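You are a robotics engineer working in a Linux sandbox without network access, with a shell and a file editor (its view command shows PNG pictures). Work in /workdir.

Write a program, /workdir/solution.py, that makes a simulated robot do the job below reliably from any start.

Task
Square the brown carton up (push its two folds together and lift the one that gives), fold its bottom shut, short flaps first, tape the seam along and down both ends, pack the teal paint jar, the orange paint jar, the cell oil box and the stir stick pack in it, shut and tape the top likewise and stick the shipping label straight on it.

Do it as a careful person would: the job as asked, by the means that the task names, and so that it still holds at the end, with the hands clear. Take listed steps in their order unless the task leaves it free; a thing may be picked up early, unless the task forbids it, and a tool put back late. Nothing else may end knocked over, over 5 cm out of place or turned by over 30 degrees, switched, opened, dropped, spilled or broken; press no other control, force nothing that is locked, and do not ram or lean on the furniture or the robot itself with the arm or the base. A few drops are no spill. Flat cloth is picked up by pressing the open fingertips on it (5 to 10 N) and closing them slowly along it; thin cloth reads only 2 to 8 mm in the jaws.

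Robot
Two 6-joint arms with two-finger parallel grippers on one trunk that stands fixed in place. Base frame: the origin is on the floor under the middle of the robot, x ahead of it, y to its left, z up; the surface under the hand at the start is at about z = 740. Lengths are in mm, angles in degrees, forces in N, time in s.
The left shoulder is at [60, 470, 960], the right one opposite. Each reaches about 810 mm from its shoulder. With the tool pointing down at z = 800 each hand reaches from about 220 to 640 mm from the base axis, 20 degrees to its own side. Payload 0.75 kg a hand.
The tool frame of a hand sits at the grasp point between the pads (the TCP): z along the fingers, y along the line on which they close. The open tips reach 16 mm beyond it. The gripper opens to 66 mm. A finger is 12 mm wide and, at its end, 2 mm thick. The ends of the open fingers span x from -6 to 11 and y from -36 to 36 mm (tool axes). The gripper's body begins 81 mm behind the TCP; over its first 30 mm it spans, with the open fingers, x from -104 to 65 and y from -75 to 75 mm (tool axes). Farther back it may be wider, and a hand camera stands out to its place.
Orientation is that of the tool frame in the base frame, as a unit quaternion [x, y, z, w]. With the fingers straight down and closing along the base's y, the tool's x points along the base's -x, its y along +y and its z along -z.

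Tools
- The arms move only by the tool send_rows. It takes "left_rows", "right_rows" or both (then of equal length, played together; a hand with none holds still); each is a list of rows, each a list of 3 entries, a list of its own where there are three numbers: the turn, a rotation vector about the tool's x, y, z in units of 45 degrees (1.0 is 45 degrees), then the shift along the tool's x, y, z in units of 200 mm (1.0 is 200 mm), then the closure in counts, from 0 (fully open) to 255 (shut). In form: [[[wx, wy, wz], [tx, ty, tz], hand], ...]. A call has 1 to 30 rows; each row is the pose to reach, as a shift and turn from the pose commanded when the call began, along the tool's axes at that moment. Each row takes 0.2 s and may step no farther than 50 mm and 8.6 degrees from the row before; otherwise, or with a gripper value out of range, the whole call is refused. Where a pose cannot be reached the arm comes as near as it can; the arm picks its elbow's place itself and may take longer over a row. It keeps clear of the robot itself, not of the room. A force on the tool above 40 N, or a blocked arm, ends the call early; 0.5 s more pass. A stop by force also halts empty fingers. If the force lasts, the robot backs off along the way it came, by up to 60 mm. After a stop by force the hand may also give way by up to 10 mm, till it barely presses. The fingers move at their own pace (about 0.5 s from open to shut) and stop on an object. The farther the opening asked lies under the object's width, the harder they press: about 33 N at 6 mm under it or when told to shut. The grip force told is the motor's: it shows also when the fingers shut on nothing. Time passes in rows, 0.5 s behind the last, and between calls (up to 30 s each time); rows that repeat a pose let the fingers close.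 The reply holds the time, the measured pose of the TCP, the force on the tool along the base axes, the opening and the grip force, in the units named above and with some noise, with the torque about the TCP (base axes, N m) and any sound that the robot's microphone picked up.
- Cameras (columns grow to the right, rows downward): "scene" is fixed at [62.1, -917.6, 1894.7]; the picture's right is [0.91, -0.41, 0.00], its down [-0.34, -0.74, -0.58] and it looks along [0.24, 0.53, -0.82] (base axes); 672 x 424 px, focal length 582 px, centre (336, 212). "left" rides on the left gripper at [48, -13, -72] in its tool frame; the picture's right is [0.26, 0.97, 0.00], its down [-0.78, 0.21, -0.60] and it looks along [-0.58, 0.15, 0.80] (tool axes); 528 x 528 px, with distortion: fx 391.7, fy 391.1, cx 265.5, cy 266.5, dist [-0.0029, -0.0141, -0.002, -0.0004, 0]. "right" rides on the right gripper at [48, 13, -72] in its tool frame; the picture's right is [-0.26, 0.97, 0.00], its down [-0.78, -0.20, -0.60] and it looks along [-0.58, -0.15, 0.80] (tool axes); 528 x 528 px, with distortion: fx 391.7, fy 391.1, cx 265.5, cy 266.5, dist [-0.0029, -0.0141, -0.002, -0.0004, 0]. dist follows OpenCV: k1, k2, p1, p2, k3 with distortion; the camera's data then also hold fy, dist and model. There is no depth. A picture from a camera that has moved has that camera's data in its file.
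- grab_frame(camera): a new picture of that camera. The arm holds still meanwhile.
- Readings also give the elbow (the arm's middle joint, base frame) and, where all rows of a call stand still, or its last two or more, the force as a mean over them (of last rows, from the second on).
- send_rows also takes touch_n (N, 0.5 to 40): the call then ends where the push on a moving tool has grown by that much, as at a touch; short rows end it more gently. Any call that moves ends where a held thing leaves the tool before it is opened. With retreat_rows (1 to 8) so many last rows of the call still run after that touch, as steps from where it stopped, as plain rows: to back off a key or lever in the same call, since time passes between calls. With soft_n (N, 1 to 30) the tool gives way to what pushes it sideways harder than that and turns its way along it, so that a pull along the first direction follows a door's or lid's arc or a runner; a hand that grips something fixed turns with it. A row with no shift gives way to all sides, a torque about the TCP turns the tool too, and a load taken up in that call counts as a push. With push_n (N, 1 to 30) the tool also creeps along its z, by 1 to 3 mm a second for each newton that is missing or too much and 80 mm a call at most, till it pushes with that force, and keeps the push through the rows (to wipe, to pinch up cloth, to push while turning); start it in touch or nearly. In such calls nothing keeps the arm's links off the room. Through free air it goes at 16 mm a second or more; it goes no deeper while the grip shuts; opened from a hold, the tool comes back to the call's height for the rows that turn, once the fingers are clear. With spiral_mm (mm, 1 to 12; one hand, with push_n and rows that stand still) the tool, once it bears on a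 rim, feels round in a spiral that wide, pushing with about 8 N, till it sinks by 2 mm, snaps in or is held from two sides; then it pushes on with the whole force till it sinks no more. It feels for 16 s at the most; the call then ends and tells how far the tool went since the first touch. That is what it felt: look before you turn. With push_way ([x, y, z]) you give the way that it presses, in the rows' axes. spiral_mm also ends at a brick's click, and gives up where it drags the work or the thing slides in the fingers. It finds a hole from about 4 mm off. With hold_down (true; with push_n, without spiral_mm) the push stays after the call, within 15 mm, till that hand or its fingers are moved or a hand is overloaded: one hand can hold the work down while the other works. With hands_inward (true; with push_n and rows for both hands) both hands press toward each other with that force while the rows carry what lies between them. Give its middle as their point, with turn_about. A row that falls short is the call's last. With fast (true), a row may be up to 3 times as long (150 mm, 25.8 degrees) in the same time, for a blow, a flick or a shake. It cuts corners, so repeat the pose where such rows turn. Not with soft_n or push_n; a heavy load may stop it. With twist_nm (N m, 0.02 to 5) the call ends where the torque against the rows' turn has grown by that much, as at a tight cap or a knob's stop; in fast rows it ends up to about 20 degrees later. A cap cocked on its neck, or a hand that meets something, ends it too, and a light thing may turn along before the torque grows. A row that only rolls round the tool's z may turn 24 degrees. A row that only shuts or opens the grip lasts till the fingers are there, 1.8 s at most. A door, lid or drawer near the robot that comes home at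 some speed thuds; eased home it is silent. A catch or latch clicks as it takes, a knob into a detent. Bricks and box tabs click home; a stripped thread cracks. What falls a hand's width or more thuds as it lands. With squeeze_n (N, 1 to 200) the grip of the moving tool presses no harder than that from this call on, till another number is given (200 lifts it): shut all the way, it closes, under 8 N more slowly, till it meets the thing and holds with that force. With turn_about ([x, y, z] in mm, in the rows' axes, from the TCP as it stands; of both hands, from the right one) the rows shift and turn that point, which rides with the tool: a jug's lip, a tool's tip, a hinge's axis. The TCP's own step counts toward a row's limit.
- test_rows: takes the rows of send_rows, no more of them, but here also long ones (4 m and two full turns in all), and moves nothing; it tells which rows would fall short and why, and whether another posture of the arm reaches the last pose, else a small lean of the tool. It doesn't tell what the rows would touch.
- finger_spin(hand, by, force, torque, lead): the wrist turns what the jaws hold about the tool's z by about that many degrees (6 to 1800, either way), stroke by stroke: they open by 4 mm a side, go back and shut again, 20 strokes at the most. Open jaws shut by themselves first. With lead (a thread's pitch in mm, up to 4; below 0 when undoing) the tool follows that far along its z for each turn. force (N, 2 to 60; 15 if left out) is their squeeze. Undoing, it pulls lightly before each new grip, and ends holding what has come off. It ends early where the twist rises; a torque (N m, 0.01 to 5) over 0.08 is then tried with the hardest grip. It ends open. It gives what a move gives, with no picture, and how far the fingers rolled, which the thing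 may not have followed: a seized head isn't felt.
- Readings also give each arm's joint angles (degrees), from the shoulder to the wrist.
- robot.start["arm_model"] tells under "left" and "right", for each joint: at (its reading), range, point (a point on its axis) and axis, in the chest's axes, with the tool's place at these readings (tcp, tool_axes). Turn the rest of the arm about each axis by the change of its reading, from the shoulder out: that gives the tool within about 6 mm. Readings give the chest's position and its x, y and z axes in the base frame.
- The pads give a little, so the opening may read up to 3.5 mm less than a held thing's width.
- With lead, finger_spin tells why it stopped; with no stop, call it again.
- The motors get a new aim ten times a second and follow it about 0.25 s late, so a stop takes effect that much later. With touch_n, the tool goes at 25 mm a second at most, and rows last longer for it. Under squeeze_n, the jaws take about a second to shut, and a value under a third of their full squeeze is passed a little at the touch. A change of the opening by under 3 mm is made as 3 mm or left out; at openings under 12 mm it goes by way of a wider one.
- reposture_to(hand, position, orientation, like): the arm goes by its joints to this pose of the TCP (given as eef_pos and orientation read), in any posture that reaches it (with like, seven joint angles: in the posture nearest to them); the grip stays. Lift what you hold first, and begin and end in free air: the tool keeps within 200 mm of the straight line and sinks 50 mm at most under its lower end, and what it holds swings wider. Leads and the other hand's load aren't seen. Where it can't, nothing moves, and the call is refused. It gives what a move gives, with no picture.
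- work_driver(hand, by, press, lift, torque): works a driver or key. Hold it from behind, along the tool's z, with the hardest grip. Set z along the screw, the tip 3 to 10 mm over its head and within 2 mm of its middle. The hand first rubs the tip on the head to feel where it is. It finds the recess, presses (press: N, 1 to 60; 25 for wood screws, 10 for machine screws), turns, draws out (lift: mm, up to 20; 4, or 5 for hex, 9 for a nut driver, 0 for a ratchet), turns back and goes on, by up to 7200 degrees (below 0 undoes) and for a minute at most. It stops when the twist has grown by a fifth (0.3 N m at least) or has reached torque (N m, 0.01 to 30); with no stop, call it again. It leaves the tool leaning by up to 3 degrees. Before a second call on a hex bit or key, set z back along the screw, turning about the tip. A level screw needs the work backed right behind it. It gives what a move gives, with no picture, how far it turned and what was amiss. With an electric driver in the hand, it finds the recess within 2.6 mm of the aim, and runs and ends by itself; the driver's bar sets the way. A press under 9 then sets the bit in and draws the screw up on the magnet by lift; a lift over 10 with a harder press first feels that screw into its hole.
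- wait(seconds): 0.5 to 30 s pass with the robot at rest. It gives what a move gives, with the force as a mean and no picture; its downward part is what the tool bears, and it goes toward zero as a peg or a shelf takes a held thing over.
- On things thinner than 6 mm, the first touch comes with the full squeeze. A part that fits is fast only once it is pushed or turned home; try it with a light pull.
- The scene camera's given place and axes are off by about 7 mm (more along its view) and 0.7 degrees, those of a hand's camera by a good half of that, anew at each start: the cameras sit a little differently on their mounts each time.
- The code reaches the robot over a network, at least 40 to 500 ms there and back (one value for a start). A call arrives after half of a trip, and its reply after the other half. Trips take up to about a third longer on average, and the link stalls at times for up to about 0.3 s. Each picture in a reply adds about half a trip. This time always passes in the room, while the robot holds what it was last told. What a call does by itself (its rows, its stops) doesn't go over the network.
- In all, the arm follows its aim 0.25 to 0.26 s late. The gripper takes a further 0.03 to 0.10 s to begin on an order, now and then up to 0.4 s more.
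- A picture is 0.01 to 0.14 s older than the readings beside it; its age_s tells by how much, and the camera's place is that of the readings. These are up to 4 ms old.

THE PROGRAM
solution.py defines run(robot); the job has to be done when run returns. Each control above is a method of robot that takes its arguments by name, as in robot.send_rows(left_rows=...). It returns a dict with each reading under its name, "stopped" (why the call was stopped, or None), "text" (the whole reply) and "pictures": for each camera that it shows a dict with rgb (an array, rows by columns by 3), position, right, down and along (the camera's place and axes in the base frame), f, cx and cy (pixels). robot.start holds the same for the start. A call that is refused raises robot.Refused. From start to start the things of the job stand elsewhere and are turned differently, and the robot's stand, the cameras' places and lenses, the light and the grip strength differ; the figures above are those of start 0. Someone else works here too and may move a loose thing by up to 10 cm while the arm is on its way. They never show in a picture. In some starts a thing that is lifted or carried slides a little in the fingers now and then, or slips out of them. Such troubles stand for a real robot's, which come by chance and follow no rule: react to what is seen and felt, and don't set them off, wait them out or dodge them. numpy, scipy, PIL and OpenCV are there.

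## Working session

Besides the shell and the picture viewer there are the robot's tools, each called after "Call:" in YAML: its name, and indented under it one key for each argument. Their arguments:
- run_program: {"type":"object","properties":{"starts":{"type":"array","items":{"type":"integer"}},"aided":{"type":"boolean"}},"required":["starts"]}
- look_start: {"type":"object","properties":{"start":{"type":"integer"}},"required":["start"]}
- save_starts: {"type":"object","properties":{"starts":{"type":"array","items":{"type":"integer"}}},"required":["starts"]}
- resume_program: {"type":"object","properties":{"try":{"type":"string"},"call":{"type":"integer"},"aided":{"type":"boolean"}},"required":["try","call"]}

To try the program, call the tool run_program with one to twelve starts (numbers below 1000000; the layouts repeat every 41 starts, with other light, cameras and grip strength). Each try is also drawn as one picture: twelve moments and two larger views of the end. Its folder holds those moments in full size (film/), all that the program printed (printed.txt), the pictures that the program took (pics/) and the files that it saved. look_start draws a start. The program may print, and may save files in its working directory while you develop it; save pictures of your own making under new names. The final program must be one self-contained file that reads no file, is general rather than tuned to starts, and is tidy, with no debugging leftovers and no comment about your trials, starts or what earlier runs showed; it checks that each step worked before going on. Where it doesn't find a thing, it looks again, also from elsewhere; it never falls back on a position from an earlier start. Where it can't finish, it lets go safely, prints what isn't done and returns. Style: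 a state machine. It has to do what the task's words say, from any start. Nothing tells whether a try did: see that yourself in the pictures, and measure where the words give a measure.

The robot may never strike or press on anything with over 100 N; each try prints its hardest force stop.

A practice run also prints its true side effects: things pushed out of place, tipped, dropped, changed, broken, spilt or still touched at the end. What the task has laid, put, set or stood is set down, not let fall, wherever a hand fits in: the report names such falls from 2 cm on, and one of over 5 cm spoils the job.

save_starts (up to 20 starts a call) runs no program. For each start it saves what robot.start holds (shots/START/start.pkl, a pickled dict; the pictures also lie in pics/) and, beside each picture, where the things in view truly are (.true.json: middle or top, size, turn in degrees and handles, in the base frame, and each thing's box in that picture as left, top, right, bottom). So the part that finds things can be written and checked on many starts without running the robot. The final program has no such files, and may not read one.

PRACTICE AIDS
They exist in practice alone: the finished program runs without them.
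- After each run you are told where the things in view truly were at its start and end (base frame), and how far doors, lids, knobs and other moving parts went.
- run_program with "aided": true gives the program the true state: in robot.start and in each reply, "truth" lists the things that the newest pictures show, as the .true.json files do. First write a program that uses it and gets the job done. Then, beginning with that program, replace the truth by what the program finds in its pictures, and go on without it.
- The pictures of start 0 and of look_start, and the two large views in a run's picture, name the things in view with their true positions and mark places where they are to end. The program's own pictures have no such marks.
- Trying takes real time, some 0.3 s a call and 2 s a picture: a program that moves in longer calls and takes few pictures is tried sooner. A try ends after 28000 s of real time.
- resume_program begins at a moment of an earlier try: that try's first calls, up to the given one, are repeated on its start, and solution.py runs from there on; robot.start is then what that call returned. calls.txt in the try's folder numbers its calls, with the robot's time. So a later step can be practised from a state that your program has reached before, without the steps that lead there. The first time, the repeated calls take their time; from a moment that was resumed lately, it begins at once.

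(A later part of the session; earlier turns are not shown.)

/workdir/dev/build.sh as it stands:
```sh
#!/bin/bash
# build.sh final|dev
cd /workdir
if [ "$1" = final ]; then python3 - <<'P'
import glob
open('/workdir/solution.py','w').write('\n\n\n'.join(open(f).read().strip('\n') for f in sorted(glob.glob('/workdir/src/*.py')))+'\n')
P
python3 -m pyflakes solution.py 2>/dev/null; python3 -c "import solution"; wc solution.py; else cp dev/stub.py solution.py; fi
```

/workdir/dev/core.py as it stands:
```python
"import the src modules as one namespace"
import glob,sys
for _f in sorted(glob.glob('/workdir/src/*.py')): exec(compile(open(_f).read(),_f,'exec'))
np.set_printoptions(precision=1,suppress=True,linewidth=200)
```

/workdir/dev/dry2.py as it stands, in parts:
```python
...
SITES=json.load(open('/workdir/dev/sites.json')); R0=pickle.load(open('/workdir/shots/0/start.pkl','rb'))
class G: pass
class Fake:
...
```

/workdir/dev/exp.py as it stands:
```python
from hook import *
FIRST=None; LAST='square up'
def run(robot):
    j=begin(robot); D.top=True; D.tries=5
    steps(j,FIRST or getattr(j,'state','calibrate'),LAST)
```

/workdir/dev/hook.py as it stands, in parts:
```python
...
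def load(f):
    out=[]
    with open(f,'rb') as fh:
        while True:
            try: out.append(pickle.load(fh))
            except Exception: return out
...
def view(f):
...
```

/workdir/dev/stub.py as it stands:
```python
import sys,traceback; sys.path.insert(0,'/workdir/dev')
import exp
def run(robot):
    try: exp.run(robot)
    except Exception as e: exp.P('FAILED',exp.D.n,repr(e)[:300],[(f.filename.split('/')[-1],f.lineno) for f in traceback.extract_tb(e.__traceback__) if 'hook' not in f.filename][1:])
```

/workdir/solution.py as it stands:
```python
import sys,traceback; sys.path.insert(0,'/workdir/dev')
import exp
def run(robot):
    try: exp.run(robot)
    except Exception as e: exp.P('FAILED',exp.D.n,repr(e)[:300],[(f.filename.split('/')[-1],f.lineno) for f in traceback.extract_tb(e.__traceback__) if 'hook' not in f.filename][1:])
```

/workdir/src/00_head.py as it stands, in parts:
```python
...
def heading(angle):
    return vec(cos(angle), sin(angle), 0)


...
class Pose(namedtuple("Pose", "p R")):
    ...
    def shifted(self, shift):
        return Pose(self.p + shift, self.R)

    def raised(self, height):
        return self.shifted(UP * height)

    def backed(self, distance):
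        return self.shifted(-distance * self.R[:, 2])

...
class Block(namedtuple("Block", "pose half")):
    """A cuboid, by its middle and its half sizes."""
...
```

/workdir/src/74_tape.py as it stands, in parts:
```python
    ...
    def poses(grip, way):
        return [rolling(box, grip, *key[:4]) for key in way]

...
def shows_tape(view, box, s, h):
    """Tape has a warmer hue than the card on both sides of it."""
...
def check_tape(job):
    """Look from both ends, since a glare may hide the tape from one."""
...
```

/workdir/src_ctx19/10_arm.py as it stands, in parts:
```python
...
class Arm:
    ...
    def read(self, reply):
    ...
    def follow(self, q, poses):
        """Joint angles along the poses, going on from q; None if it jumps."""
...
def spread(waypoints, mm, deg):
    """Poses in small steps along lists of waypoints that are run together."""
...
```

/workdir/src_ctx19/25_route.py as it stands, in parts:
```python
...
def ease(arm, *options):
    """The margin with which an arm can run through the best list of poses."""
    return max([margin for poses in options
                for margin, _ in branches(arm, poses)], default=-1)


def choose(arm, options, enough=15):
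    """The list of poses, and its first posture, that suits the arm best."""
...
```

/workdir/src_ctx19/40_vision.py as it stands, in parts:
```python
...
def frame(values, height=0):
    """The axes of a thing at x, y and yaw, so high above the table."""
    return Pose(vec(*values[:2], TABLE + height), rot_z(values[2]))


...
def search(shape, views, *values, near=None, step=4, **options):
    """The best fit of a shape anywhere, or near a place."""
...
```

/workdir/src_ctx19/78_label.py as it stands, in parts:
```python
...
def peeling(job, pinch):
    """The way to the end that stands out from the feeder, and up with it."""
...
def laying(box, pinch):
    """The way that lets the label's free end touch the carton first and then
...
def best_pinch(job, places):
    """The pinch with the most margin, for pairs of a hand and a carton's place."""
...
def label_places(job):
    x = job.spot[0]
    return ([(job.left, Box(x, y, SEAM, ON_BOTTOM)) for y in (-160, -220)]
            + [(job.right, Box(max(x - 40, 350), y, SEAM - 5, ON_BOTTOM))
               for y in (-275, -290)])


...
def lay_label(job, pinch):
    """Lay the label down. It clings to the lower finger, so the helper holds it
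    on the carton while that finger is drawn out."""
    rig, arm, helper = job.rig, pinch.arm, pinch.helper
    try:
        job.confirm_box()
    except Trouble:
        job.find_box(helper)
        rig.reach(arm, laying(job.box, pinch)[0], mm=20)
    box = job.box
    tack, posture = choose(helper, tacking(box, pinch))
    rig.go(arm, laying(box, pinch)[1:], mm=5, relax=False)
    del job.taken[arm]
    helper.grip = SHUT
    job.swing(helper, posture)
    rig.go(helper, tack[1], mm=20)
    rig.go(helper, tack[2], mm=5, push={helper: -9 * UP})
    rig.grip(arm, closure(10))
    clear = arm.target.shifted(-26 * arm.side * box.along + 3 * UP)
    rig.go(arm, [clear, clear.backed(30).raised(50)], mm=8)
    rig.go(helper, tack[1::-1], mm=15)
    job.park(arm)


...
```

```bash
cd /workdir/dev && cat > lv.py <<'E'
from dry2 import *
def one(s):
    S=SITES[s]; out=[]
    for seed in range(12):
        rng=np.random.default_rng(seed); edge=max(S['e']+12,228)
        j=G.job=Job(Fake())
        for a in j.rig.arms: a.goal=a.q=PARK
        label=vec(*S['label'])+vec(*rng.normal(0,4,2),rng.normal(0,.5)); feeder=frame(label).shifted(15*heading(label[2]))
        for arm in j.rig.arms: arm.obstacles=[PLATFORM,Block(feeder,vec(72,59,LABEL_HEIGHT))]
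        j.spot=vec(np.clip(edge+122+rng.normal(0,3),350,415),np.clip(label[1],-140,-120),TABLE); j.seen={LABEL.name:label}
        pl=best_pinch(j,label_places(j)); b=pl.place
        j.box=box=Box(*b.centre[:2]+rng.normal(0,7,2),b.seam+rng.normal(0,5),b.top)
        p=best_pinch(j,[(pl.arm,box)]); arm=p.arm; poses=peeling(j,p)+laying(box,p)
        clear=poses[-1].shifted(-26*arm.side*box.along+3*UP)
        try:
            _,q=choose(arm,[poses]); q=arm.follow(q,spread([poses],5,7)[0])[-1]
        except Exception: out.append('X'); continue
        def ok(way):
            path=arm.follow(q,spread([[poses[-1]]+way],8,7)[0])
            return 'F' if path is None else '%d'%np.abs(np.diff([q]+path,axis=0)).max()
        out.append(f"{arm.name[0]}{ease(arm,poses):.0f}/q5={q[4]:.0f}:"+','.join(ok(w) for w in([clear],[clear,clear.backed(30).raised(50)],[clear,clear.raised(50)])))
    return f'{s} '+' '.join(out)
import multiprocessing as mp
with mp.Pool(2) as p:
    for l in p.imap(one,[int(x) for x in sys.argv[1:]]): print(l,flush=True)
E
timeout 500 python lv.py 27 24 5 17 20 38 39 34 0 3
```

```text
27 r3/q5=-94:1,F,1 l7/q5=-26:2,2,2 r8/q5=-89:1,1,1 r11/q5=-84:1,1,1 r10/q5=-87:1,1,1 r9/q5=-89:1,1,1 l8/q5=-23:2,2,2 l7/q5=-23:2,2,2 l7/q5=-27:2,2,2 l8/q5=-22:2,2,2 l7/q5=-21:2,2,2 l8/q5=-21:2,2,2
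24 r7/q5=-86:1,1,1 r6/q5=-81:1,1,1 r7/q5=-82:1,1,1 r8/q5=-78:1,1,1 r8/q5=-82:1,1,1 r8/q5=-83:1,1,1 r5/q5=-92:1,F,1 r7/q5=-83:1,1,1 r8/q5=-81:1,1,1 r6/q5=-85:1,1,1 r7/q5=-86:1,1,1 r6/q5=-85:1,1,1
5 r8/q5=-86:1,1,1 l8/q5=-26:2,2,2 r8/q5=-82:1,1,1 r9/q5=-77:1,1,1 r9/q5=-80:1,1,1 r9/q5=-82:1,1,1 l9/q5=-23:2,2,2 r8/q5=-83:1,1,1 r9/q5=-79:1,1,1 r7/q5=-85:1,1,1 r9/q5=-85:1,1,1 r7/q5=-85:1,1,1
17 r10/q5=-86:1,1,1 r9/q5=-89:1,1,1 r10/q5=-82:1,1,1 r10/q5=-77:1,1,1 r10/q5=-87:1,1,1 r10/q5=-82:1,1,1 r7/q5=-85:1,1,1 r9/q5=-83:1,1,1 r11/q5=-86:1,1,1 r9/q5=-85:1,1,1 r10/q5=-85:1,1,1 r9/q5=-85:1,1,1
20 r11/q5=-80:1,1,1 r10/q5=-75:1,1,1 r11/q5=-75:1,1,1 r11/q5=-72:0,1,1 r11/q5=-75:1,1,1 r11/q5=-76:1,1,1 r8/q5=-78:1,1,1 r10/q5=-77:1,1,1 r12/q5=-74:1,1,1 r10/q5=-79:1,1,1 r11/q5=-79:1,1,1 r10/q5=-79:1,1,1
38 r12/q5=-81:1,1,1 r12/q5=-76:1,1,1 r12/q5=-76:1,1,1 r13/q5=-73:1,1,1 r13/q5=-76:1,1,1 r13/q5=-76:1,1,1 r10/q5=-78:1,1,1 r12/q5=-78:1,1,1 r13/q5=-74:1,1,1 r12/q5=-78:1,1,1 r13/q5=-79:1,1,1 r12/q5=-79:1,1,1
39 r8/q5=-79:1,1,1 r12/q5=-81:1,1,1 r13/q5=-82:1,1,1 r13/q5=-77:1,1,1 r13/q5=-80:1,1,1 r14/q5=-82:1,1,1 r11/q5=-85:1,1,1 r13/q5=-83:1,1,1 r14/q5=-79:1,1,1 r12/q5=-85:1,1,1 r11/q5=-85:1,1,1 r12/q5=-85:1,1,1
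34 l9/q5=-20:1,1,1 l10/q5=-26:2,2,2 l10/q5=-26:2,2,2 l7/q5=-23:2,2,2 l9/q5=-20:1,1,1 l10/q5=-26:2,2,2 l10/q5=-20:1,1,1 l9/q5=-18:1,1,1 l9/q5=-21:1,1,1 l10/q5=-18:1,1,1 l9/q5=-19:1,1,1 l10/q5=-19:1,1,1
0 l21/q5=-31:1,1,1 l21/q5=-28:1,1,1 l21/q5=-28:1,1,1 l20/q5=-28:1,1,1 l21/q5=-28:1,1,1 l20/q5=-27:1,1,1 l22/q5=-29:1,1,1 l21/q5=-28:1,1,1 l21/q5=-28:1,1,1 l22/q5=-27:1,1,1 l21/q5=-29:1,1,1 l22/q5=-29:1,1,1
3 l20/q5=-26:1,1,1 l17/q5=-24:1,1,1 l18/q5=-24:1,1,1 l18/q5=-25:1,1,1 l18/q5=-24:1,1,1 l17/q5=-23:1,1,1 l19/q5=-25:1,1,1 l17/q5=-23:1,1,1 l18/q5=-25:1,1,1 l16/q5=-22:1,1,1 l19/q5=-25:1,1,1 l18/q5=-24:1,1,1
```

```bash
cd /workdir && python - <<'E'
p='src/78_label.py'; s=open(p).read()
s=s.replace('''    rig.go(arm, [clear, clear.backed(30).raised(50)], mm=8)
''','''    back = 30 if arm.follow(arm.goal, [clear.backed(40).raised(50)]) else 0
    rig.go(arm, [clear, clear.backed(back).raised(50)], mm=8)
''')
open(p,'w').write(s)
E
dev/build.sh dev; awk 'length>88{print FILENAME": "FNR}' src/*.py; sed -n '/^def flat_room/,/^def restore_board/p' src/68_room.py
```

```text
def flat_room(job, values, front=200):
    """How far the flat carton stays from its neighbours and from a line across
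    the robot's front, for an array of its values."""
    def rim(shape, middle, length, width):
        corners = cuboid(length, width, 0, 0)[[0, 2, 6, 4, 0]] + (*middle, 0)
        return frame(job.seen[shape.name]).at(
            np.vstack(np.linspace(corners[:-1], corners[1:], 14)))

    things = np.vstack([rim(LABEL, (15, 0), 144, 130), rim(BOARD, (0, 0), 200, 200),
                        rim(GUN, (93, 17), 350, 180),
                        np.linspace((front, -600, 0), (front, 100, 0), 60)])
    x, y, yaw = np.moveaxis(values, -1, 0)[..., None]
    dx, dy = things[:, 0] - x, things[:, 1] - y
    return np.maximum(np.abs(dx * cos(yaw) + dy * sin(yaw)) - FLAT_HALF[0],
                      np.abs(dy * cos(yaw) - dx * sin(yaw)) - FLAT_HALF[1]).min(-1)


def rate_places(job, flat, home):
    """Places for the flat carton, and for each of them how long and how narrow
    its way home is if it goes straight there first."""
    low = home - GRID * np.ceil(np.maximum(home - flat, 0) / GRID + (3, 6, 4))
    high = np.maximum(home, flat) + 5 * GRID
    places = np.moveaxis(np.mgrid[tuple(map(slice, low, high, GRID))], 0, -1)
    toll = (np.maximum(0, 18 - flat_room(job, places, 165)) / 6) ** 2
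    onward = 9 * norm((places - home) / GRID, axis=-1)
    steps = norm(np.indices((3, 3, 3)) - 1, axis=0)
    for _ in range(sum(toll.shape)):
        onward = np.minimum(
            onward, toll + ndimage.grey_erosion(onward, structure=-steps))
    cells = np.rint((np.linspace(flat, places, 13)[1:] - low) / GRID).astype(int)
    there = norm((places - flat) / GRID, axis=-1) * (
        .1 + toll[tuple(np.moveaxis(cells, -1, 0))].mean(0))
    return places.reshape(-1, 3), (there + onward).ravel()


def two_tracks(job, old, new):
    """The ways of both hands' fingertips that turn the flat carton, with the
    left hand as far from the goods as it reaches."""
    left, right = job.rig.arms
    points = [vec(s, w, FLAT_TOP) for s in range(-150, 151, 30)
              for w in range(-90, 91, 30)]
    for point in sorted(points, key=lambda p: np.max(track_of(p, old, new), 0)[1]):
        track = track_of(point, old, new)
        if ease(left, *sliding(left, track)) > 7:
            other = point - 170 * unit(point * (1, 1, 0) - (1, 0, 0))
            return {left: track, right: track_of(other, old, new)}
    return None


def slide_flat(job, flat, home, slack):
    """One stroke toward home. Both hands turn the flat carton if they reach it,
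    else one steers it. Returns its new values."""
    places, costs = rate_places(job, flat, home)
    length, angle = norm((places - flat)[:, :2], axis=1), np.abs(places - flat)[:, 2]

    def best(allowed):
        return places[np.where(allowed & (length < 120), costs, np.inf).argmin()]

    new = best(angle < 45)
    tracks = abs(new[2] - flat[2]) > 5 and two_tracks(job, flat, new)
    if tracks:
        slide(job, tracks)
        return new
    new = best((length > 12) & (angle < STEERING * length))
    new = new + slack * unit(new - flat)
    job.park(job.left)
    slide(job, {job.right: track_of((0, 0, FLAT_TOP), flat, new)},
          twist=new[2] - flat[2])
    return new


def bring_flat(job):
    """Slide the flat carton to where both hands can open it."""
    left, right = job.rig.arms

    def leeway(flat):
        return min(flat_room(job, flat) - 2, ease(right, *pushing_ways(flat)) - 6,
                   ease(left, *blocking_ways(left, flat)) - 10, 10)

    home = max((vec(job.spot[0] + dx, STAND_Y + dy, -90)
                for dy in (-5, -20, 10) for dx in (0, -10, -20, -30)), key=leeway)
    before, stalls = np.zeros(3), 0
    for _ in range(10):
        flat = job.find_again(FLAT, left, right, distance=480)
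        flat[2] = home[2] + wrap(flat[2] - home[2])
        off = flat - home
        before, stalls = flat, min(stalls + (norm(flat - before) < 8), 3)
        if abs(off[2]) < 18 and off[0] < 70 and leeway(flat) > -1.5 * stalls:
            return
        job.seen[FLAT.name] = slide_flat(job, flat, home, stalls * SLACK)
    raise Trouble("the flat carton cannot be brought within reach")


def restore_board(job):
```

Call:
run_program:
  starts: [362,232,238]
  aided: true

```text
start 362: the program ran to its end; ended at 455 s after 224 calls; force stops 0; side effects: order board was pushed out of place; picture: runs/155_start362/film.png
truly, at the start (base frame, mm): brown carton middle [413.0, -319.0, 742.0], turned -101.0 degrees; teal paint jar middle [440.0, -33.0, 769.0], turned -87.0 degrees; brown carton inside top [369.0, -310.0, 818.0], turned -101.0 degrees; orange paint jar middle [444.0, -132.0, 769.0], turned -87.0 degrees; cell oil box middle [339.0, -22.0, 766.0], turned -87.0 degrees; stir stick pack middle [344.0, -125.0, 761.0], turned -87.0 degrees; shipping label middle [558.0, -95.0, 815.0], turned -98.0 degrees; brown carton back bottom flap middle [297.0, -449.0, 751.0], turned to 0.0 degrees (shut 90.0, open 0.0); brown carton back wall middle [385.0, -466.0, 751.0], turned to 178.0 degrees (shut 90.0, open 0.0); brown carton front bottom flap middle [326.0, -302.0, 742.0], turned to 0.0 degrees (shut 90.0, open 0.0); brown carton left bottom flap middle [335.0, -273.0, 748.0], turned to 0.0 degrees (shut 90.0, open 0.0); brown carton left wall middle [418.0, -289.0, 748.0], turned to 2.0 degrees (shut 90.0, open 0.0); brown carton back top flap middle [472.0, -483.0, 751.0], turned to 0.0 degrees (shut 90.0, open 0.0); brown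 carton front top flap middle [500.0, -336.0, 742.0], turned to 0.0 degrees (shut 90.0, open 0.0); brown carton left top flap middle [502.0, -305.0, 748.0], turned to 0.0 degrees (shut 90.0, open 0.0); order board middle [387.0, -85.0, 744.0], turned -87.0 degrees
truly, at the end (base frame, mm): brown carton middle [354.0, -162.0, 742.0], turned -93.0 degrees; teal paint jar middle [448.0, 195.0, 769.0], turned -89.0 degrees; orange paint jar middle [450.0, 95.0, 769.0], turned -89.0 degrees; cell oil box middle [347.0, 208.0, 766.0], turned -88.0 degrees; stir stick pack middle [350.0, 106.0, 761.0], turned -88.0 degrees; shipping label middle [558.0, -95.0, 815.0], turned -98.0 degrees; brown carton back bottom flap middle [263.0, -200.0, 889.0], turned to 0.0 degrees (shut 90.0, open 0.0); brown carton back wall middle [352.0, -205.0, 889.0], turned to 106.8 degrees (shut 90.0, open 0.0); brown carton left bottom flap middle [273.0, -72.0, 816.0], turned to 0.0 degrees (shut 90.0, open 0.0); brown carton right bottom flap middle [263.0, -286.0, 815.0], turned to -0.0 degrees (shut 90.0, open 0.0); brown carton left wall middle [358.0, -77.0, 816.0], turned to 73.2 degrees (shut 90.0, open 0.0); brown carton right wall middle [347.0, -290.0, 815.0], turned to 73.2 degrees (shut 90.0, open 0.0); brown carton back top flap middle [440.0, -209.0, 889.0], turned to 0.0 degrees (shut 90.0, open 0.0); brown carton left top flap middle [443.0, -81.0, 816.0], turned to 0.0 degrees (shut 90.0, open 0.0); brown carton right top flap middle [432.0, -294.0, 815.0], turned to -0.0 degrees (shut 90.0, open 0.0); order board middle [394.0, 142.0, 744.0], turned -88.0 degrees
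truly, parts that move: brown carton back bottom flap turns from 90 (shut) to 0 (open) degrees: 0 at the start, 0 to 0 on the way, 0 at the end; brown carton back wall turns from 90 (shut) to 0 (open) degrees: 178 at the start, 45 to 178 on the way, 106.8 at the end; brown carton front bottom flap turns from 90 (shut) to 0 (open) degrees: 0 at the start, 0 to 0.4 on the way, 0.4 at the end; brown carton left bottom flap turns from 90 (shut) to 0 (open) degrees: 0 at the start, 0 to 0 on the way, 0 at the end; brown carton left wall turns from 90 (shut) to 0 (open) degrees: 2 at the start, 2 to 135 on the way, 73.2 at the end; brown carton back top flap turns from 90 (shut) to 0 (open) degrees: 0 at the start, 0 to 0 on the way, 0 at the end; brown carton front top flap turns from 90 (shut) to 0 (open) degrees: 0 at the start, 0 to 0 on the way, 0 at the end; brown carton left top flap turns from 90 (shut) to 0 (open) degrees: 0 at the start, 0 to 0 on the way, 0 at the end

start 232: the program ran to its end; ended at 426 s after 228 calls; force stops 0; side effects: order board was pushed out of place; picture: runs/155_start232/film.png
truly, at the start (base frame, mm): teal paint jar middle [431.0, 28.0, 769.0], turned -88.0 degrees; brown carton inside top [315.0, -368.0, 818.0], turned -77.0 degrees; orange paint jar middle [435.0, -72.0, 769.0], turned -88.0 degrees; cell oil box middle [331.0, 39.0, 766.0], turned -88.0 degrees; stir stick pack middle [335.0, -64.0, 761.0], turned -88.0 degrees; shipping label middle [553.0, -119.0, 815.0], turned -98.0 degrees; order board middle [378.0, -24.0, 744.0], turned -88.0 degrees; brown carton back wall middle [391.0, -505.0, 751.0], turned to 178.0 degrees (shut 90.0, open 0.0); brown carton back bottom flap middle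 [304.0, -524.0, 751.0], turned to 0.0 degrees (shut 90.0, open 0.0); brown carton right wall middle [398.0, -535.0, 744.0], turned to 2.0 degrees (shut 90.0, open 0.0); brown carton right bottom flap middle [315.0, -553.0, 744.0], turned to -0.0 degrees (shut 90.0, open 0.0); brown carton back top flap middle [478.0, -486.0, 751.0], turned to 0.0 degrees (shut 90.0, open 0.0); brown carton left wall middle [352.0, -329.0, 748.0], turned to 2.0 degrees (shut 90.0, open 0.0); brown carton front bottom flap middle [272.0, -378.0, 742.0], turned to 0.0 degrees (shut 90.0, open 0.0); brown carton left bottom flap middle [269.0, -348.0, 748.0], turned to 0.0 degrees (shut 90.0, open 0.0); brown carton right top flap middle [480.0, -516.0, 744.0], turned to -0.0 degrees (shut 90.0, open 0.0)
truly, at the end (base frame, mm): brown carton middle [353.0, -145.0, 742.0], turned -94.0 degrees; teal paint jar middle [437.0, 198.0, 769.0], turned -89.0 degrees; orange paint jar middle [439.0, 98.0, 769.0], turned -89.0 degrees; cell oil box middle [337.0, 211.0, 766.0], turned -89.0 degrees; stir stick pack middle [339.0, 108.0, 761.0], turned -89.0 degrees; shipping label middle [553.0, -119.0, 815.0], turned -98.0 degrees; brown carton back bottom flap middle [261.0, -181.0, 889.0], turned to 0.0 degrees (shut 90.0, open 0.0); brown carton left bottom flap middle [275.0, -54.0, 816.0], turned to 0.0 degrees (shut 90.0, open 0.0); brown carton back wall middle [350.0, -188.0, 889.0], turned to 106.7 degrees (shut 90.0, open 0.0); brown carton right bottom flap middle [259.0, -267.0, 815.0], turned to -0.0 degrees (shut 90.0, open 0.0); brown carton left wall middle [359.0, -60.0, 816.0], turned to 73.3 degrees (shut 90.0, open 0.0); brown carton right wall middle [344.0, -273.0,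 815.0], turned to 73.3 degrees (shut 90.0, open 0.0); brown carton back top flap middle [438.0, -194.0, 889.0], turned to 0.0 degrees (shut 90.0, open 0.0); brown carton left top flap middle [444.0, -66.0, 816.0], turned to 0.0 degrees (shut 90.0, open 0.0); order board middle [383.0, 146.0, 744.0], turned -89.0 degrees; brown carton right top flap middle [428.0, -279.0, 815.0], turned to -0.0 degrees (shut 90.0, open 0.0)
truly, parts that move: brown carton back wall turns from 90 (shut) to 0 (open) degrees: 178 at the start, 45 to 178 on the way, 106.7 at the end; brown carton back bottom flap turns from 90 (shut) to 0 (open) degrees: 0 at the start, 0 to 0 on the way, 0 at the end; brown carton right wall turns from 90 (shut) to 0 (open) degrees: 2 at the start, 2 to 135 on the way, 73.3 at the end; brown carton right bottom flap turns from 90 (shut) to 0 (open) degrees: -0 at the start, -0 to -0 on the way, -0 at the end; brown carton back top flap turns from 90 (shut) to 0 (open) degrees: 0 at the start, 0 to 0 on the way, 0 at the end; brown carton left wall turns from 90 (shut) to 0 (open) degrees: 2 at the start, 2 to 135 on the way, 73.3 at the end; brown carton front bottom flap turns from 90 (shut) to 0 (open) degrees: 0 at the start, 0 to 1 on the way, 1 at the end; brown carton left bottom flap turns from 90 (shut) to 0 (open) degrees: 0 at the start, 0 to 0 on the way, 0 at the end

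start 238: the program ran to its end; ended at 384 s after 206 calls; force stops 0; side effects: none; picture: runs/155_start238/film.png
truly, at the start (base frame, mm): brown carton middle [436.0, -271.0, 742.0], turned 1.0 degrees; teal paint jar middle [302.0, 136.0, 769.0], turned 14.0 degrees; brown carton inside top [437.0, -315.0, 818.0], turned 1.0 degrees; orange paint jar middle [399.0, 160.0, 769.0], turned 14.0 degrees; cell oil box middle [312.0, 36.0, 766.0], turned 14.0 degrees; stir stick pack middle [412.0, 60.0, 761.0], turned 14.0 degrees; shipping label middle [579.0, -34.0, 815.0], turned -101.0 degrees; order board middle [364.0, 95.0, 744.0], turned 14.0 degrees; brown carton left wall middle [406.0, -271.0, 748.0], turned to 2.0 degrees (shut 90.0, open 0.0); brown carton left top flap middle [405.0, -186.0, 748.0], turned to 0.0 degrees (shut 90.0, open 0.0); brown carton left bottom flap middle [407.0, -356.0, 748.0], turned to 0.0 degrees (shut 90.0, open 0.0); brown carton front top flap middle [435.0, -182.0, 742.0], turned to 0.0 degrees (shut 90.0, open 0.0); brown carton front bottom flap middle [437.0, -360.0, 742.0], turned to 0.0 degrees (shut 90.0, open 0.0); label feeder middle [604.0, -39.0, 777.0], turned -101.0 degrees; rumpled yellow t-shirt middle [607.0, 183.0, 776.0], its own corners (two of the hem, then the upper outer ends) [[607.0, 263.0, 742.0], [618.0, 191.0, 742.0], [514.0, 136.0, 741.0], [690.0, 238.0, 741.0]], the middle of its top edge [594.0, 101.0, 745.0], 19% lying open; brown carton back wall middle [586.0, -269.0, 751.0], turned to 178.0 degrees (shut 90.0, open 0.0)
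truly, at the end (base frame, mm): brown carton middle [357.0, -150.0, 742.0], turned -78.0 degrees; teal paint jar middle [305.0, 186.0, 769.0], turned 13.0 degrees; orange paint jar middle [402.0, 209.0, 769.0], turned 13.0 degrees; cell oil box middle [313.0, 85.0, 766.0], turned 13.0 degrees; stir stick pack middle [414.0, 109.0, 761.0], turned 13.0 degrees; shipping label middle [579.0, -34.0, 815.0], turned -101.0 degrees; brown carton back bottom flap middle [276.0, -199.0, 892.0], turned to 0.0 degrees (shut 90.0, open 0.0); brown carton left bottom flap middle [255.0, -79.0, 817.0], turned to 0.0 degrees (shut 90.0, open 0.0); brown carton back wall middle [363.0, -181.0, 892.0], turned to 102.2 degrees (shut 90.0, open 0.0); brown carton left wall middle [338.0, -61.0, 817.0], turned to 77.8 degrees (shut 90.0, open 0.0); brown carton right bottom flap middle [299.0, -288.0, 816.0], turned to -0.0 degrees (shut 90.0, open 0.0); brown carton left top flap middle [421.0, -44.0, 817.0], turned to 0.3 degrees (shut 90.0, open 0.0); brown carton right wall middle [382.0, -270.0, 817.0], turned to 77.8 degrees (shut 90.0, open 0.0); brown carton back top flap middle [450.0, -163.0, 892.0], turned to 0.0 degrees (shut 90.0, open 0.0); order board middle [366.0, 144.0, 744.0], turned 13.0 degrees; brown carton front bottom flap middle [270.0, -168.0, 742.0], turned to 0.1 degrees (shut 90.0, open 0.0)
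truly, parts that move: brown carton left wall turns from 90 (shut) to 0 (open) degrees: 2 at the start, 2 to 135 on the way, 77.8 at the end; brown carton left top flap turns from 90 (shut) to 0 (open) degrees: 0 at the start, 0 to 0.4 on the way, 0.3 at the end; brown carton left bottom flap turns from 90 (shut) to 0 (open) degrees: 0 at the start, 0 to 0 on the way, 0 at the end; brown carton front top flap turns from 90 (shut) to 0 (open) degrees: 0 at the start, 0 to 0 on the way, 0 at the end; brown carton front bottom flap turns from 90 (shut) to 0 (open) degrees: 0 at the start, 0 to 0.1 on the way, 0.1 at the end; brown carton back wall turns from 90 (shut) to 0 (open) degrees: 178 at the start, 45 to 178 on the way, 102.2 at the end; brown carton back top flap turns from 90 (shut) to 0 (open) degrees: 0 at the start, 0 to 0 on the way, 0 at the end; brown carton back bottom flap turns from 90 (shut) to 0 (open) degrees: 0 at the start, 0 to 0 on the way, 0 at the end
```

```bash
cd /workdir; for s in 362 232 238; do sed -n '/== bring/,/== square/p' runs/155_start$s/log.txt | grep -E "loc|TROUB" | cut -c1-70; echo; done; cd dev; cat > tq2.py <<'E'
from hook import *
import re
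n_ok=n=0; far=[]; neg=[]
for d in sorted(sum([glob.glob(f'/workdir/runs/{x}*') for x in sys.argv[1].split(',')],[])):
    fs=sorted(glob.glob(d+'/L*.pkl'),key=lambda f:int(re.search(r'L(\d+)',f)[1])); S={n:v for n,k,v in load(d+'/states.bin')}
    st=[pickle.load(open(f,'rb'))['state'] for f in fs]
    for state in('tape bottom','tape top'):
        two=[f for f,s in zip(fs,st) if s==state][-2:]
        if len(two)<2: continue
        k=int(re.search(r'L(\d+)',two[1])[1])
        if k-1 not in S: continue
        job=pickle.loads(S[k-1])[0]; V=[view(f) for f in two]; it=iter(V)
        job.find_box=lambda:None; job.watch=lambda *a:next(it); n+=1
        try: check_tape(job); n_ok+=1
        except Trouble as t: print(d,state,t)
        far+=[shows_tape(v,job.box,s,0) for v in V for s in range(-96,97,16)]
        neg+=[shows_tape(v,job.box,e*HALF_LONG,h) for v,e in zip(V,(1,-1)) for h in(-100,-115) if job.box.top-TABLE+h>20]
print(n_ok,n,np.mean(far),np.mean(neg))
E
python tq2.py 141_,142_,149_; timeout 400 python dry2.py > dry.out 2>&1; grep -c . dry.out; grep -E "FAIL|Error" dry.out | cut -c1-400; grep -E "slide" dry.out | cut -c1-200
```

```text
  loc #157 flat c q92 [397 -387 -100] d[2 -1 1] 
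  loc #170 flat c q85 [345 -315 -93] d[1 -1 1] 
  loc #183 flat c q93 [344 -229 -91] d[0 0 1] 

  loc #135 flat c q94 [374 -434 -77] d[0 -1 0] 
  loc #148 flat c q15,68,68,68,27,32 [332 -328 -61] d[0 1 1] 
  loc #161 flat c q92 [377 -327 -70] d[1 0 0] 
  loc #174 flat c q91 [339 -220 -82] d[-1 0 1] 
  loc #187 flat c q85 [343 -219 -92] d[-1 1 0] 

  loc #125 flat c q94 [507 -270 1] d[2 -1 0] 
  loc #138 flat c q95 [413 -225 -9] d[1 0 0] 
  loc #151 flat c q94 [414 -221 -46] d[1 -1 0] 
  loc #164 flat c q94 [365 -221 -78] d[-1 -1 0] 

71 71 0.9978331527627302 0.0
41
```

```bash
cd /workdir; dev/build.sh final; cp solution.py dev/final_156.py; rm -rf src_ctx20; cp -r src src_ctx20; wc -l solution.py; python -m pyflakes solution.py 2>&1 | head; python -c "import solution"
```

```text
  2590  13422 107615 solution.py
2590 solution.py
python3.13: No module named pyflakes
```

Call:
run_program:
  starts: [403,378,352,355,402,358,363,345,359,354,374,349]

```text
start 403: the program ran to its end; ended at 1818 s after 1019 calls; force stops 0; side effects: none; picture: runs/156_start403/film.png
truly, at the start (base frame, mm): teal paint jar middle [440.0, -33.0, 769.0], turned -87.0 degrees; brown carton inside top [369.0, -310.0, 818.0], turned -101.0 degrees; orange paint jar middle [444.0, -132.0, 769.0], turned -87.0 degrees; cell oil box middle [339.0, -22.0, 766.0], turned -87.0 degrees; stir stick pack middle [344.0, -125.0, 761.0], turned -87.0 degrees; shipping label middle [558.0, -95.0, 815.0], turned -98.0 degrees; brown carton left bottom flap middle [335.0, -273.0, 748.0], turned to 0.0 degrees (shut 90.0, open 0.0); brown carton front bottom flap middle [326.0, -302.0, 742.0], turned to 0.0 degrees (shut 90.0, open 0.0); brown carton left wall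 middle [418.0, -289.0, 748.0], turned to 2.0 degrees (shut 90.0, open 0.0); brown carton back bottom flap middle [297.0, -449.0, 751.0], turned to 0.0 degrees (shut 90.0, open 0.0); brown carton back wall middle [385.0, -466.0, 751.0], turned to 178.0 degrees (shut 90.0, open 0.0); brown carton right bottom flap middle [295.0, -480.0, 744.0], turned to -0.0 degrees (shut 90.0, open 0.0); brown carton left top flap middle [502.0, -305.0, 748.0], turned to 0.0 degrees (shut 90.0, open 0.0); brown carton right wall middle [379.0, -496.0, 744.0], turned to 2.0 degrees (shut 90.0, open 0.0); brown carton front top flap middle [500.0, -336.0, 742.0], turned to 0.0 degrees (shut 90.0, open 0.0); brown carton back top flap middle [472.0, -483.0, 751.0], turned to 0.0 degrees (shut 90.0, open 0.0)
truly, at the end (base frame, mm): brown carton middle [403.0, -282.0, 792.0], turned -39.0 degrees; shipping label middle [377.0, -317.0, 845.0], turned -130.0 degrees; brown carton back top flap middle [334.0, -375.0, 843.0], turned to 90.3 degrees (shut 90.0, open 0.0); brown carton right top flap middle [408.0, -388.0, 837.0], turned to 93.0 degrees (shut 90.0, open 0.0); brown carton front top flap middle [378.0, -312.0, 843.0], turned to 90.3 degrees (shut 90.0, open 0.0); brown carton left top flap middle [304.0, -299.0, 839.0], turned to 90.2 degrees (shut 90.0, open 0.0); brown carton back wall middle [309.0, -405.0, 792.0], turned to 92.3 degrees (shut 90.0, open 0.0); brown carton right wall middle [438.0, -411.0, 792.0], turned to 87.7 degrees (shut 90.0, open 0.0); brown carton left wall middle [273.0, -276.0, 792.0], turned to 87.7 degrees (shut 90.0, open 0.0); red tape gun middle [462.0, -717.0, 777.0], turned -5.0 degrees
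truly, parts that move: brown carton left bottom flap turns from 90 (shut) to 0 (open) degrees: 0 at the start, 0 to 162.1 on the way, 89.7 at the end; brown carton front bottom flap turns from 90 (shut) to 0 (open) degrees: 0 at the start, -2.4 to 90.4 on the way, 90 at the end; brown carton left wall turns from 90 (shut) to 0 (open) degrees: 2 at the start, 2 to 135 on the way, 87.7 at the end; brown carton back bottom flap turns from 90 (shut) to 0 (open) degrees: 0 at the start, -17.4 to 90.4 on the way, 90 at the end; brown carton back wall turns from 90 (shut) to 0 (open) degrees: 178 at the start, 45 to 178 on the way, 92.3 at the end; brown carton right bottom flap turns from 90 (shut) to 0 (open) degrees: -0 at the start, -0 to 165.8 on the way, 89.7 at the end; brown carton left top flap turns from 90 (shut) to 0 (open) degrees: 0 at the start, 0 to 159 on the way, 90.2 at the end; brown carton right wall turns from 90 (shut) to 0 (open) degrees: 2 at the start, 2 to 135 on the way, 87.7 at the end

start 378: the program ran to its end; ended at 1909 s after 1009 calls; force stops 0; side effects: none; picture: runs/156_start378/film.png
truly, at the start (base frame, mm): brown carton middle [395.0, -256.0, 742.0], turned -62.0 degrees; teal paint jar middle [428.0, -37.0, 769.0], turned -177.0 degrees; brown carton inside top [356.0, -277.0, 818.0], turned -62.0 degrees; orange paint jar middle [328.0, -43.0, 769.0], turned -177.0 degrees; cell oil box middle [437.0, 64.0, 766.0], turned -177.0 degrees; stir stick pack middle [335.0, 58.0, 761.0], turned -177.0 degrees; shipping label middle [548.0, 16.0, 815.0], turned -82.0 degrees; order board middle [375.0, 15.0, 744.0], turned -177.0 degrees; brown carton back wall middle [466.0, -388.0, 751.0], turned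 to 178.0 degrees (shut 90.0, open 0.0); brown carton back bottom flap middle [388.0, -430.0, 751.0], turned to 0.0 degrees (shut 90.0, open 0.0); brown carton back top flap middle [545.0, -346.0, 751.0], turned to 0.0 degrees (shut 90.0, open 0.0); brown carton front bottom flap middle [317.0, -298.0, 742.0], turned to 0.0 degrees (shut 90.0, open 0.0); brown carton left wall middle [381.0, -229.0, 748.0], turned to 2.0 degrees (shut 90.0, open 0.0); brown carton left bottom flap middle [306.0, -269.0, 748.0], turned to 0.0 degrees (shut 90.0, open 0.0); brown carton front top flap middle [474.0, -214.0, 742.0], turned to 0.0 degrees (shut 90.0, open 0.0); brown carton left top flap middle [456.0, -189.0, 748.0], turned to 0.0 degrees (shut 90.0, open 0.0)
truly, at the end (base frame, mm): brown carton middle [412.0, -179.0, 792.0], turned -39.0 degrees; shipping label middle [388.0, -213.0, 845.0], turned -128.0 degrees; brown carton right top flap middle [418.0, -283.0, 837.0], turned to 93.5 degrees (shut 90.0, open 0.0); brown carton back top flap middle [341.0, -270.0, 843.0], turned to 90.5 degrees (shut 90.0, open 0.0); brown carton right wall middle [448.0, -307.0, 792.0], turned to 89.1 degrees (shut 90.0, open 0.0); brown carton back wall middle [318.0, -300.0, 792.0], turned to 90.9 degrees (shut 90.0, open 0.0); brown carton front top flap middle [388.0, -209.0, 843.0], turned to 90.5 degrees (shut 90.0, open 0.0); brown carton left top flap middle [312.0, -196.0, 836.0], turned to 94.1 degrees (shut 90.0, open 0.0); red tape gun middle [470.0, -653.0, 777.0], turned -4.0 degrees; tape gun board middle [460.0, -666.0, 744.0], turned -97.0 degrees
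truly, parts that move: brown carton back wall turns from 90 (shut) to 0 (open) degrees: 178 at the start, 45 to 178 on the way, 90.9 at the end; brown carton back bottom flap turns from 90 (shut) to 0 (open) degrees: 0 at the start, -17.5 to 90.8 on the way, 90 at the end; brown carton back top flap turns from 90 (shut) to 0 (open) degrees: 0 at the start, -1.5 to 90.5 on the way, 90.5 at the end; brown carton front bottom flap turns from 90 (shut) to 0 (open) degrees: 0 at the start, -2.3 to 90.7 on the way, 90 at the end; brown carton left wall turns from 90 (shut) to 0 (open) degrees: 2 at the start, 2 to 135 on the way, 89.1 at the end; brown carton left bottom flap turns from 90 (shut) to 0 (open) degrees: 0 at the start, 0 to 158.9 on the way, 89.7 at the end; brown carton front top flap turns from 90 (shut) to 0 (open) degrees: 0 at the start, -2.2 to 90.6 on the way, 90.5 at the end; brown carton left top flap turns from 90 (shut) to 0 (open) degrees: 0 at the start, 0 to 161 on the way, 94.1 at the end
pack teal jar: the teal paint jar seems to have moved

start 352: the program ran to its end; ended at 1734 s after 963 calls; force stops 0; side effects: none; picture: runs/156_start352/film.png
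truly, at the start (base frame, mm): teal paint jar middle [311.0, 23.0, 769.0], turned 81.0 degrees; brown carton inside top [341.0, -335.0, 818.0], turned -54.0 degrees; orange paint jar middle [327.0, 121.0, 769.0], turned 81.0 degrees; cell oil box middle [407.0, -8.0, 766.0], turned 81.0 degrees; stir stick pack middle [424.0, 94.0, 761.0], turned 81.0 degrees; shipping label middle [552.0, -142.0, 815.0], turned -98.0 degrees; order board middle [373.0, 63.0, 744.0], turned 81.0 degrees; brown carton back wall middle [465.0, -429.0, 751.0], turned to 178.0 degrees (shut 90.0, open 0.0); brown carton left wall middle [359.0, -284.0, 748.0], turned to 2.0 degrees (shut 90.0, open 0.0); brown carton back bottom flap middle [394.0, -482.0, 751.0], turned to 0.0 degrees (shut 90.0, open 0.0); brown carton back top flap middle [537.0, -377.0, 751.0], turned to 0.0 degrees (shut 90.0, open 0.0); brown carton front bottom flap middle [305.0, -361.0, 742.0], turned to 0.0 degrees (shut 90.0, open 0.0); brown carton left bottom flap middle [291.0, -334.0, 748.0], turned to 0.0 degrees (shut 90.0, open 0.0); brown carton front top flap middle [449.0, -256.0, 742.0], turned to 0.0 degrees (shut 90.0, open 0.0); brown carton left top flap middle [428.0, -234.0, 748.0], turned to 0.0 degrees (shut 90.0, open 0.0); brown carton right bottom flap middle [415.0, -504.0, 744.0], turned to -0.0 degrees (shut 90.0, open 0.0)
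truly, at the end (base frame, mm): brown carton middle [402.0, -219.0, 792.0], turned -40.0 degrees; shipping label middle [373.0, -254.0, 845.0], turned 49.0 degrees; brown carton right top flap middle [407.0, -324.0, 837.0], turned to 93.8 degrees (shut 90.0, open 0.0); brown carton back top flap middle [331.0, -310.0, 843.0], turned to 90.4 degrees (shut 90.0, open 0.0); brown carton front top flap middle [378.0, -248.0, 843.0], turned to 90.4 degrees (shut 90.0, open 0.0); brown carton right wall middle [436.0, -347.0, 792.0], turned to 88.8 degrees (shut 90.0, open 0.0); brown carton back wall middle [306.0, -339.0, 792.0], turned to 91.2 degrees (shut 90.0, open 0.0); brown carton left top flap middle [302.0, -235.0, 837.0], turned to 92.8 degrees (shut 90.0, open 0.0); red tape gun middle [448.0, -731.0, 777.0], turned 8.0 degrees
truly, parts that move: brown carton back wall turns from 90 (shut) to 0 (open) degrees: 178 at the start, 45 to 178 on the way, 91.2 at the end; brown carton left wall turns from 90 (shut) to 0 (open) degrees: 2 at the start, 2 to 135 on the way, 88.8 at the end; brown carton back bottom flap turns from 90 (shut) to 0 (open) degrees: 0 at the start, -19.5 to 90.6 on the way, 90 at the end; brown carton back top flap turns from 90 (shut) to 0 (open) degrees: 0 at the start, -1.5 to 90.5 on the way, 90.4 at the end; brown carton front bottom flap turns from 90 (shut) to 0 (open) degrees: 0 at the start, -2.1 to 90.5 on the way, 90 at the end; brown carton left bottom flap turns from 90 (shut) to 0 (open) degrees: 0 at the start, 0 to 159.6 on the way, 89.7 at the end; brown carton front top flap turns from 90 (shut) to 0 (open) degrees: 0 at the start, -1.5 to 90.6 on the way, 90.4 at the end; brown carton left top flap turns from 90 (shut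) to 0 (open) degrees: 0 at the start, 0 to 159.6 on the way, 92.8 at the end

start 355: the program ran to its end; ended at 1916 s after 981 calls; force stops 0; side effects: none; picture: runs/156_start355/film.png
truly, at the start (base frame, mm): teal paint jar middle [431.0, 28.0, 769.0], turned -88.0 degrees; brown carton inside top [315.0, -368.0, 818.0], turned -77.0 degrees; orange paint jar middle [435.0, -72.0, 769.0], turned -88.0 degrees; cell oil box middle [331.0, 39.0, 766.0], turned -88.0 degrees; stir stick pack middle [335.0, -64.0, 761.0], turned -88.0 degrees; shipping label middle [553.0, -119.0, 815.0], turned -98.0 degrees; brown carton left wall middle [352.0, -329.0, 748.0], turned to 2.0 degrees (shut 90.0, open 0.0); brown carton left top flap middle [435.0, -311.0, 748.0], turned to 0.0 degrees (shut 90.0, open 0.0); brown carton left bottom flap middle [269.0, -348.0, 748.0], turned to 0.0 degrees (shut 90.0, open 0.0); brown carton front top flap middle [445.0, -339.0, 742.0], turned to 0.0 degrees (shut 90.0, open 0.0); brown carton back wall middle [391.0, -505.0, 751.0], turned to 178.0 degrees (shut 90.0, open 0.0); brown carton front bottom flap middle [272.0, -378.0, 742.0], turned to 0.0 degrees (shut 90.0, open 0.0); brown carton back top flap middle [478.0, -486.0, 751.0], turned to 0.0 degrees (shut 90.0, open 0.0); brown carton back bottom flap middle [304.0, -524.0, 751.0], turned to 0.0 degrees (shut 90.0, open 0.0); brown carton right wall middle [398.0, -535.0, 744.0], turned to 2.0 degrees (shut 90.0, open 0.0); brown carton right top flap middle [480.0, -516.0, 744.0], turned to -0.0 degrees (shut 90.0, open 0.0)
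truly, at the end (base frame, mm): brown carton middle [410.0, -219.0, 792.0], turned -39.0 degrees; shipping label middle [384.0, -249.0, 845.0], turned -128.0 degrees; brown carton back top flap middle [338.0, -309.0, 843.0], turned to 90.6 degrees (shut 90.0, open 0.0); brown carton right top flap middle [415.0, -322.0, 835.0], turned to 96.0 degrees (shut 90.0, open 0.0); brown carton front top flap middle [386.0, -248.0, 843.0], turned to 90.6 degrees (shut 90.0, open 0.0); brown carton back wall middle [314.0, -339.0, 792.0], turned to 90.5 degrees (shut 90.0, open 0.0); brown carton right wall middle [445.0, -346.0, 792.0], turned to 89.5 degrees (shut 90.0, open 0.0); brown carton left top flap middle [309.0, -235.0, 836.0], turned to 95.1 degrees (shut 90.0, open 0.0); brown carton left wall middle [279.0, -211.0, 792.0], turned to 89.5 degrees (shut 90.0, open 0.0); red tape gun middle [437.0, -742.0, 777.0], turned 8.0 degrees
truly, parts that move: brown carton left wall turns from 90 (shut) to 0 (open) degrees: 2 at the start, 2 to 135 on the way, 89.5 at the end; brown carton left top flap turns from 90 (shut) to 0 (open) degrees: 0 at the start, 0 to 156.6 on the way, 95.1 at the end; brown carton left bottom flap turns from 90 (shut) to 0 (open) degrees: 0 at the start, 0 to 161.8 on the way, 89.7 at the end; brown carton front top flap turns from 90 (shut) to 0 (open) degrees: 0 at the start, -2.1 to 90.8 on the way, 90.6 at the end; brown carton back wall turns from 90 (shut) to 0 (open) degrees: 178 at the start, 45 to 178 on the way, 90.5 at the end; brown carton front bottom flap turns from 90 (shut) to 0 (open) degrees: 0 at the start, -2.2 to 90.7 on the way, 90 at the end; brown carton back top flap turns from 90 (shut) to 0 (open) degrees: 0 at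 the start, -1.6 to 90.7 on the way, 90.6 at the end; brown carton back bottom flap turns from 90 (shut) to 0 (open) degrees: 0 at the start, -16.9 to 90.8 on the way, 90 at the end

start 402: the program ran to its end; ended at 1806 s after 948 calls; force stops 0; side effects: none; picture: runs/156_start402/film.png
truly, at the start (base frame, mm): brown carton middle [436.0, -271.0, 742.0], turned 1.0 degrees; teal paint jar middle [302.0, 136.0, 769.0], turned 14.0 degrees; brown carton inside top [437.0, -316.0, 818.0], turned 1.0 degrees; orange paint jar middle [399.0, 160.0, 769.0], turned 14.0 degrees; cell oil box middle [312.0, 35.0, 766.0], turned 14.0 degrees; stir stick pack middle [412.0, 60.0, 761.0], turned 14.0 degrees; shipping label middle [578.0, -34.0, 815.0], turned -101.0 degrees; brown carton left bottom flap middle [407.0, -356.0, 748.0], turned to 0.0 degrees (shut 90.0, open 0.0); brown carton front bottom flap middle [437.0, -360.0, 742.0], turned to 0.0 degrees (shut 90.0, open 0.0); order board middle [364.0, 95.0, 744.0], turned 14.0 degrees; brown carton left wall middle [406.0, -271.0, 748.0], turned to 2.0 degrees (shut 90.0, open 0.0); brown carton back bottom flap middle [587.0, -358.0, 751.0], turned to 0.0 degrees (shut 90.0, open 0.0); brown carton back wall middle [586.0, -269.0, 751.0], turned to 178.0 degrees (shut 90.0, open 0.0); brown carton left top flap middle [405.0, -186.0, 748.0], turned to 0.0 degrees (shut 90.0, open 0.0); brown carton front top flap middle [435.0, -182.0, 742.0], turned to 0.0 degrees (shut 90.0, open 0.0); brown carton back top flap middle [585.0, -181.0, 751.0], turned to 0.0 degrees (shut 90.0, open 0.0)
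truly, at the end (base frame, mm): brown carton middle [407.0, -102.0, 792.0], turned -39.0 degrees; shipping label middle [380.0, -136.0, 845.0], turned -129.0 degrees; brown carton back top flap middle [336.0, -194.0, 843.0], turned to 90.5 degrees (shut 90.0, open 0.0); brown carton back wall middle [312.0, -224.0, 792.0], turned to 90.9 degrees (shut 90.0, open 0.0); red tape gun middle [449.0, -691.0, 777.0], turned 24.0 degrees; brown carton front top flap middle [383.0, -132.0, 843.0], turned to 90.5 degrees (shut 90.0, open 0.0)
truly, parts that move: brown carton left bottom flap turns from 90 (shut) to 0 (open) degrees: 0 at the start, 0 to 159.3 on the way, 89.7 at the end; brown carton front bottom flap turns from 90 (shut) to 0 (open) degrees: 0 at the start, -2.1 to 90.6 on the way, 90 at the end; brown carton left wall turns from 90 (shut) to 0 (open) degrees: 2 at the start, 2 to 135 on the way, 89.1 at the end; brown carton back bottom flap turns from 90 (shut) to 0 (open) degrees: 0 at the start, -15.3 to 90.8 on the way, 90 at the end; brown carton back wall turns from 90 (shut) to 0 (open) degrees: 178 at the start, 45 to 178 on the way, 90.9 at the end; brown carton left top flap turns from 90 (shut) to 0 (open) degrees: 0 at the start, 0 to 158 on the way, 92.7 at the end; brown carton front top flap turns from 90 (shut) to 0 (open) degrees: 0 at the start, -2.2 to 90.5 on the way, 90.5 at the end; brown carton back top flap turns from 90 (shut) to 0 (open) degrees: 0 at the start, -1.2 to 90.6 on the way, 90.5 at the end

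start 358: the program ran to its end; ended at 948 s after 491 calls; force stops 0; side effects: order board was pushed out of place; picture: runs/156_start358/film.png
truly, at the start (base frame, mm): teal paint jar middle [508.0, 110.0, 769.0], turned -93.0 degrees; brown carton inside top [509.0, -190.0, 818.0], turned -103.0 degrees; orange paint jar middle [502.0, 10.0, 769.0], turned -93.0 degrees; cell oil box middle [409.0, 131.0, 766.0], turned -93.0 degrees; stir stick pack middle [403.0, 28.0, 761.0], turned -93.0 degrees; shipping label middle [614.0, 79.0, 815.0], turned -79.0 degrees; brown carton back bottom flap middle [433.0, -326.0, 751.0], turned to 0.0 degrees (shut 90.0, open 0.0); brown carton right bottom flap middle [430.0, -356.0, 744.0], turned to -0.0 degrees (shut 90.0, open 0.0); brown carton back wall middle [519.0, -346.0, 751.0], turned to 178.0 degrees (shut 90.0, open 0.0); brown carton right wall middle [512.0, -375.0, 744.0], turned to 2.0 degrees (shut 90.0, open 0.0); brown carton front bottom flap middle [466.0, -180.0, 742.0], turned to 0.0 degrees (shut 90.0, open 0.0); brown carton back top flap middle [606.0, -365.0, 751.0], turned to 0.0 degrees (shut 90.0, open 0.0); brown carton left bottom flap middle [476.0, -151.0, 748.0], turned to 0.0 degrees (shut 90.0, open 0.0); brown carton right top flap middle [595.0, -394.0, 744.0], turned to -0.0 degrees (shut 90.0, open 0.0); brown carton left wall middle [559.0, -170.0, 748.0], turned to 2.0 degrees (shut 90.0, open 0.0); order board middle [450.0, 63.0, 744.0], turned -93.0 degrees
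truly, at the end (base frame, mm): brown carton middle [372.0, -168.0, 866.0], turned -35.0 degrees; brown carton inside top [416.0, -105.0, 911.0], turned -35.0 degrees; orange paint jar middle [506.0, 96.0, 769.0], turned -94.0 degrees; cell oil box middle [413.0, 218.0, 766.0], turned -93.0 degrees; stir stick pack middle [407.0, 115.0, 761.0], turned -94.0 degrees; shipping label middle [614.0, 79.0, 815.0], turned -79.0 degrees; brown carton front bottom flap middle [394.0, -136.0, 917.0], turned to 90.5 degrees (shut 90.0, open 0.0); brown carton right bottom flap middle [473.0, -145.0, 910.0], turned to 94.4 degrees (shut 90.0, open 0.0); brown carton right wall middle [504.0, -167.0, 866.0], turned to 89.3 degrees (shut 90.0, open 0.0); red tape gun middle [550.0, -565.0, 777.0], turned -20.0 degrees; tape gun board middle [547.0, -571.0, 744.0], turned -112.0 degrees
truly, parts that move: brown carton back bottom flap turns from 90 (shut) to 0 (open) degrees: 0 at the start, -17 to 90.6 on the way, 90.5 at the end; brown carton right bottom flap turns from 90 (shut) to 0 (open) degrees: -0 at the start, -0 to 167.4 on the way, 94.4 at the end; brown carton back wall turns from 90 (shut) to 0 (open) degrees: 178 at the start, 45 to 178 on the way, 90.7 at the end; brown carton right wall turns from 90 (shut) to 0 (open) degrees: 2 at the start, 2 to 135 on the way, 89.3 at the end; brown carton front bottom flap turns from 90 (shut) to 0 (open) degrees: 0 at the start, -2.1 to 90.5 on the way, 90.5 at the end; brown carton back top flap turns from 90 (shut) to 0 (open) degrees: 0 at the start, -0.1 to 4 on the way, 2 at the end; brown carton left bottom flap turns from 90 (shut) to 0 (open) degrees: 0 at the start, 0 to 165.9 on the way, 93.2 at the end; brown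 carton right top flap turns from 90 (shut) to 0 (open) degrees: -0 at the start, -0 to 0.5 on the way, 0.5 at the end
turn over: out of the right arm's reach
turn over: out of the right arm's reach
turn over: out of the right arm's reach
turn over: out of the right arm's reach
turn over: out of the right arm's reach
turn over: out of the right arm's reach
not done: turn over, pack teal jar, pack orange jar, pack cell oil, pack stir sticks, fold top short flaps, fold top long flaps, tape top, stick label, check label, press label, restore board

start 363: the program ran to its end; ended at 1607 s after 901 calls; force stops 0; side effects: none; picture: runs/156_start363/film.png
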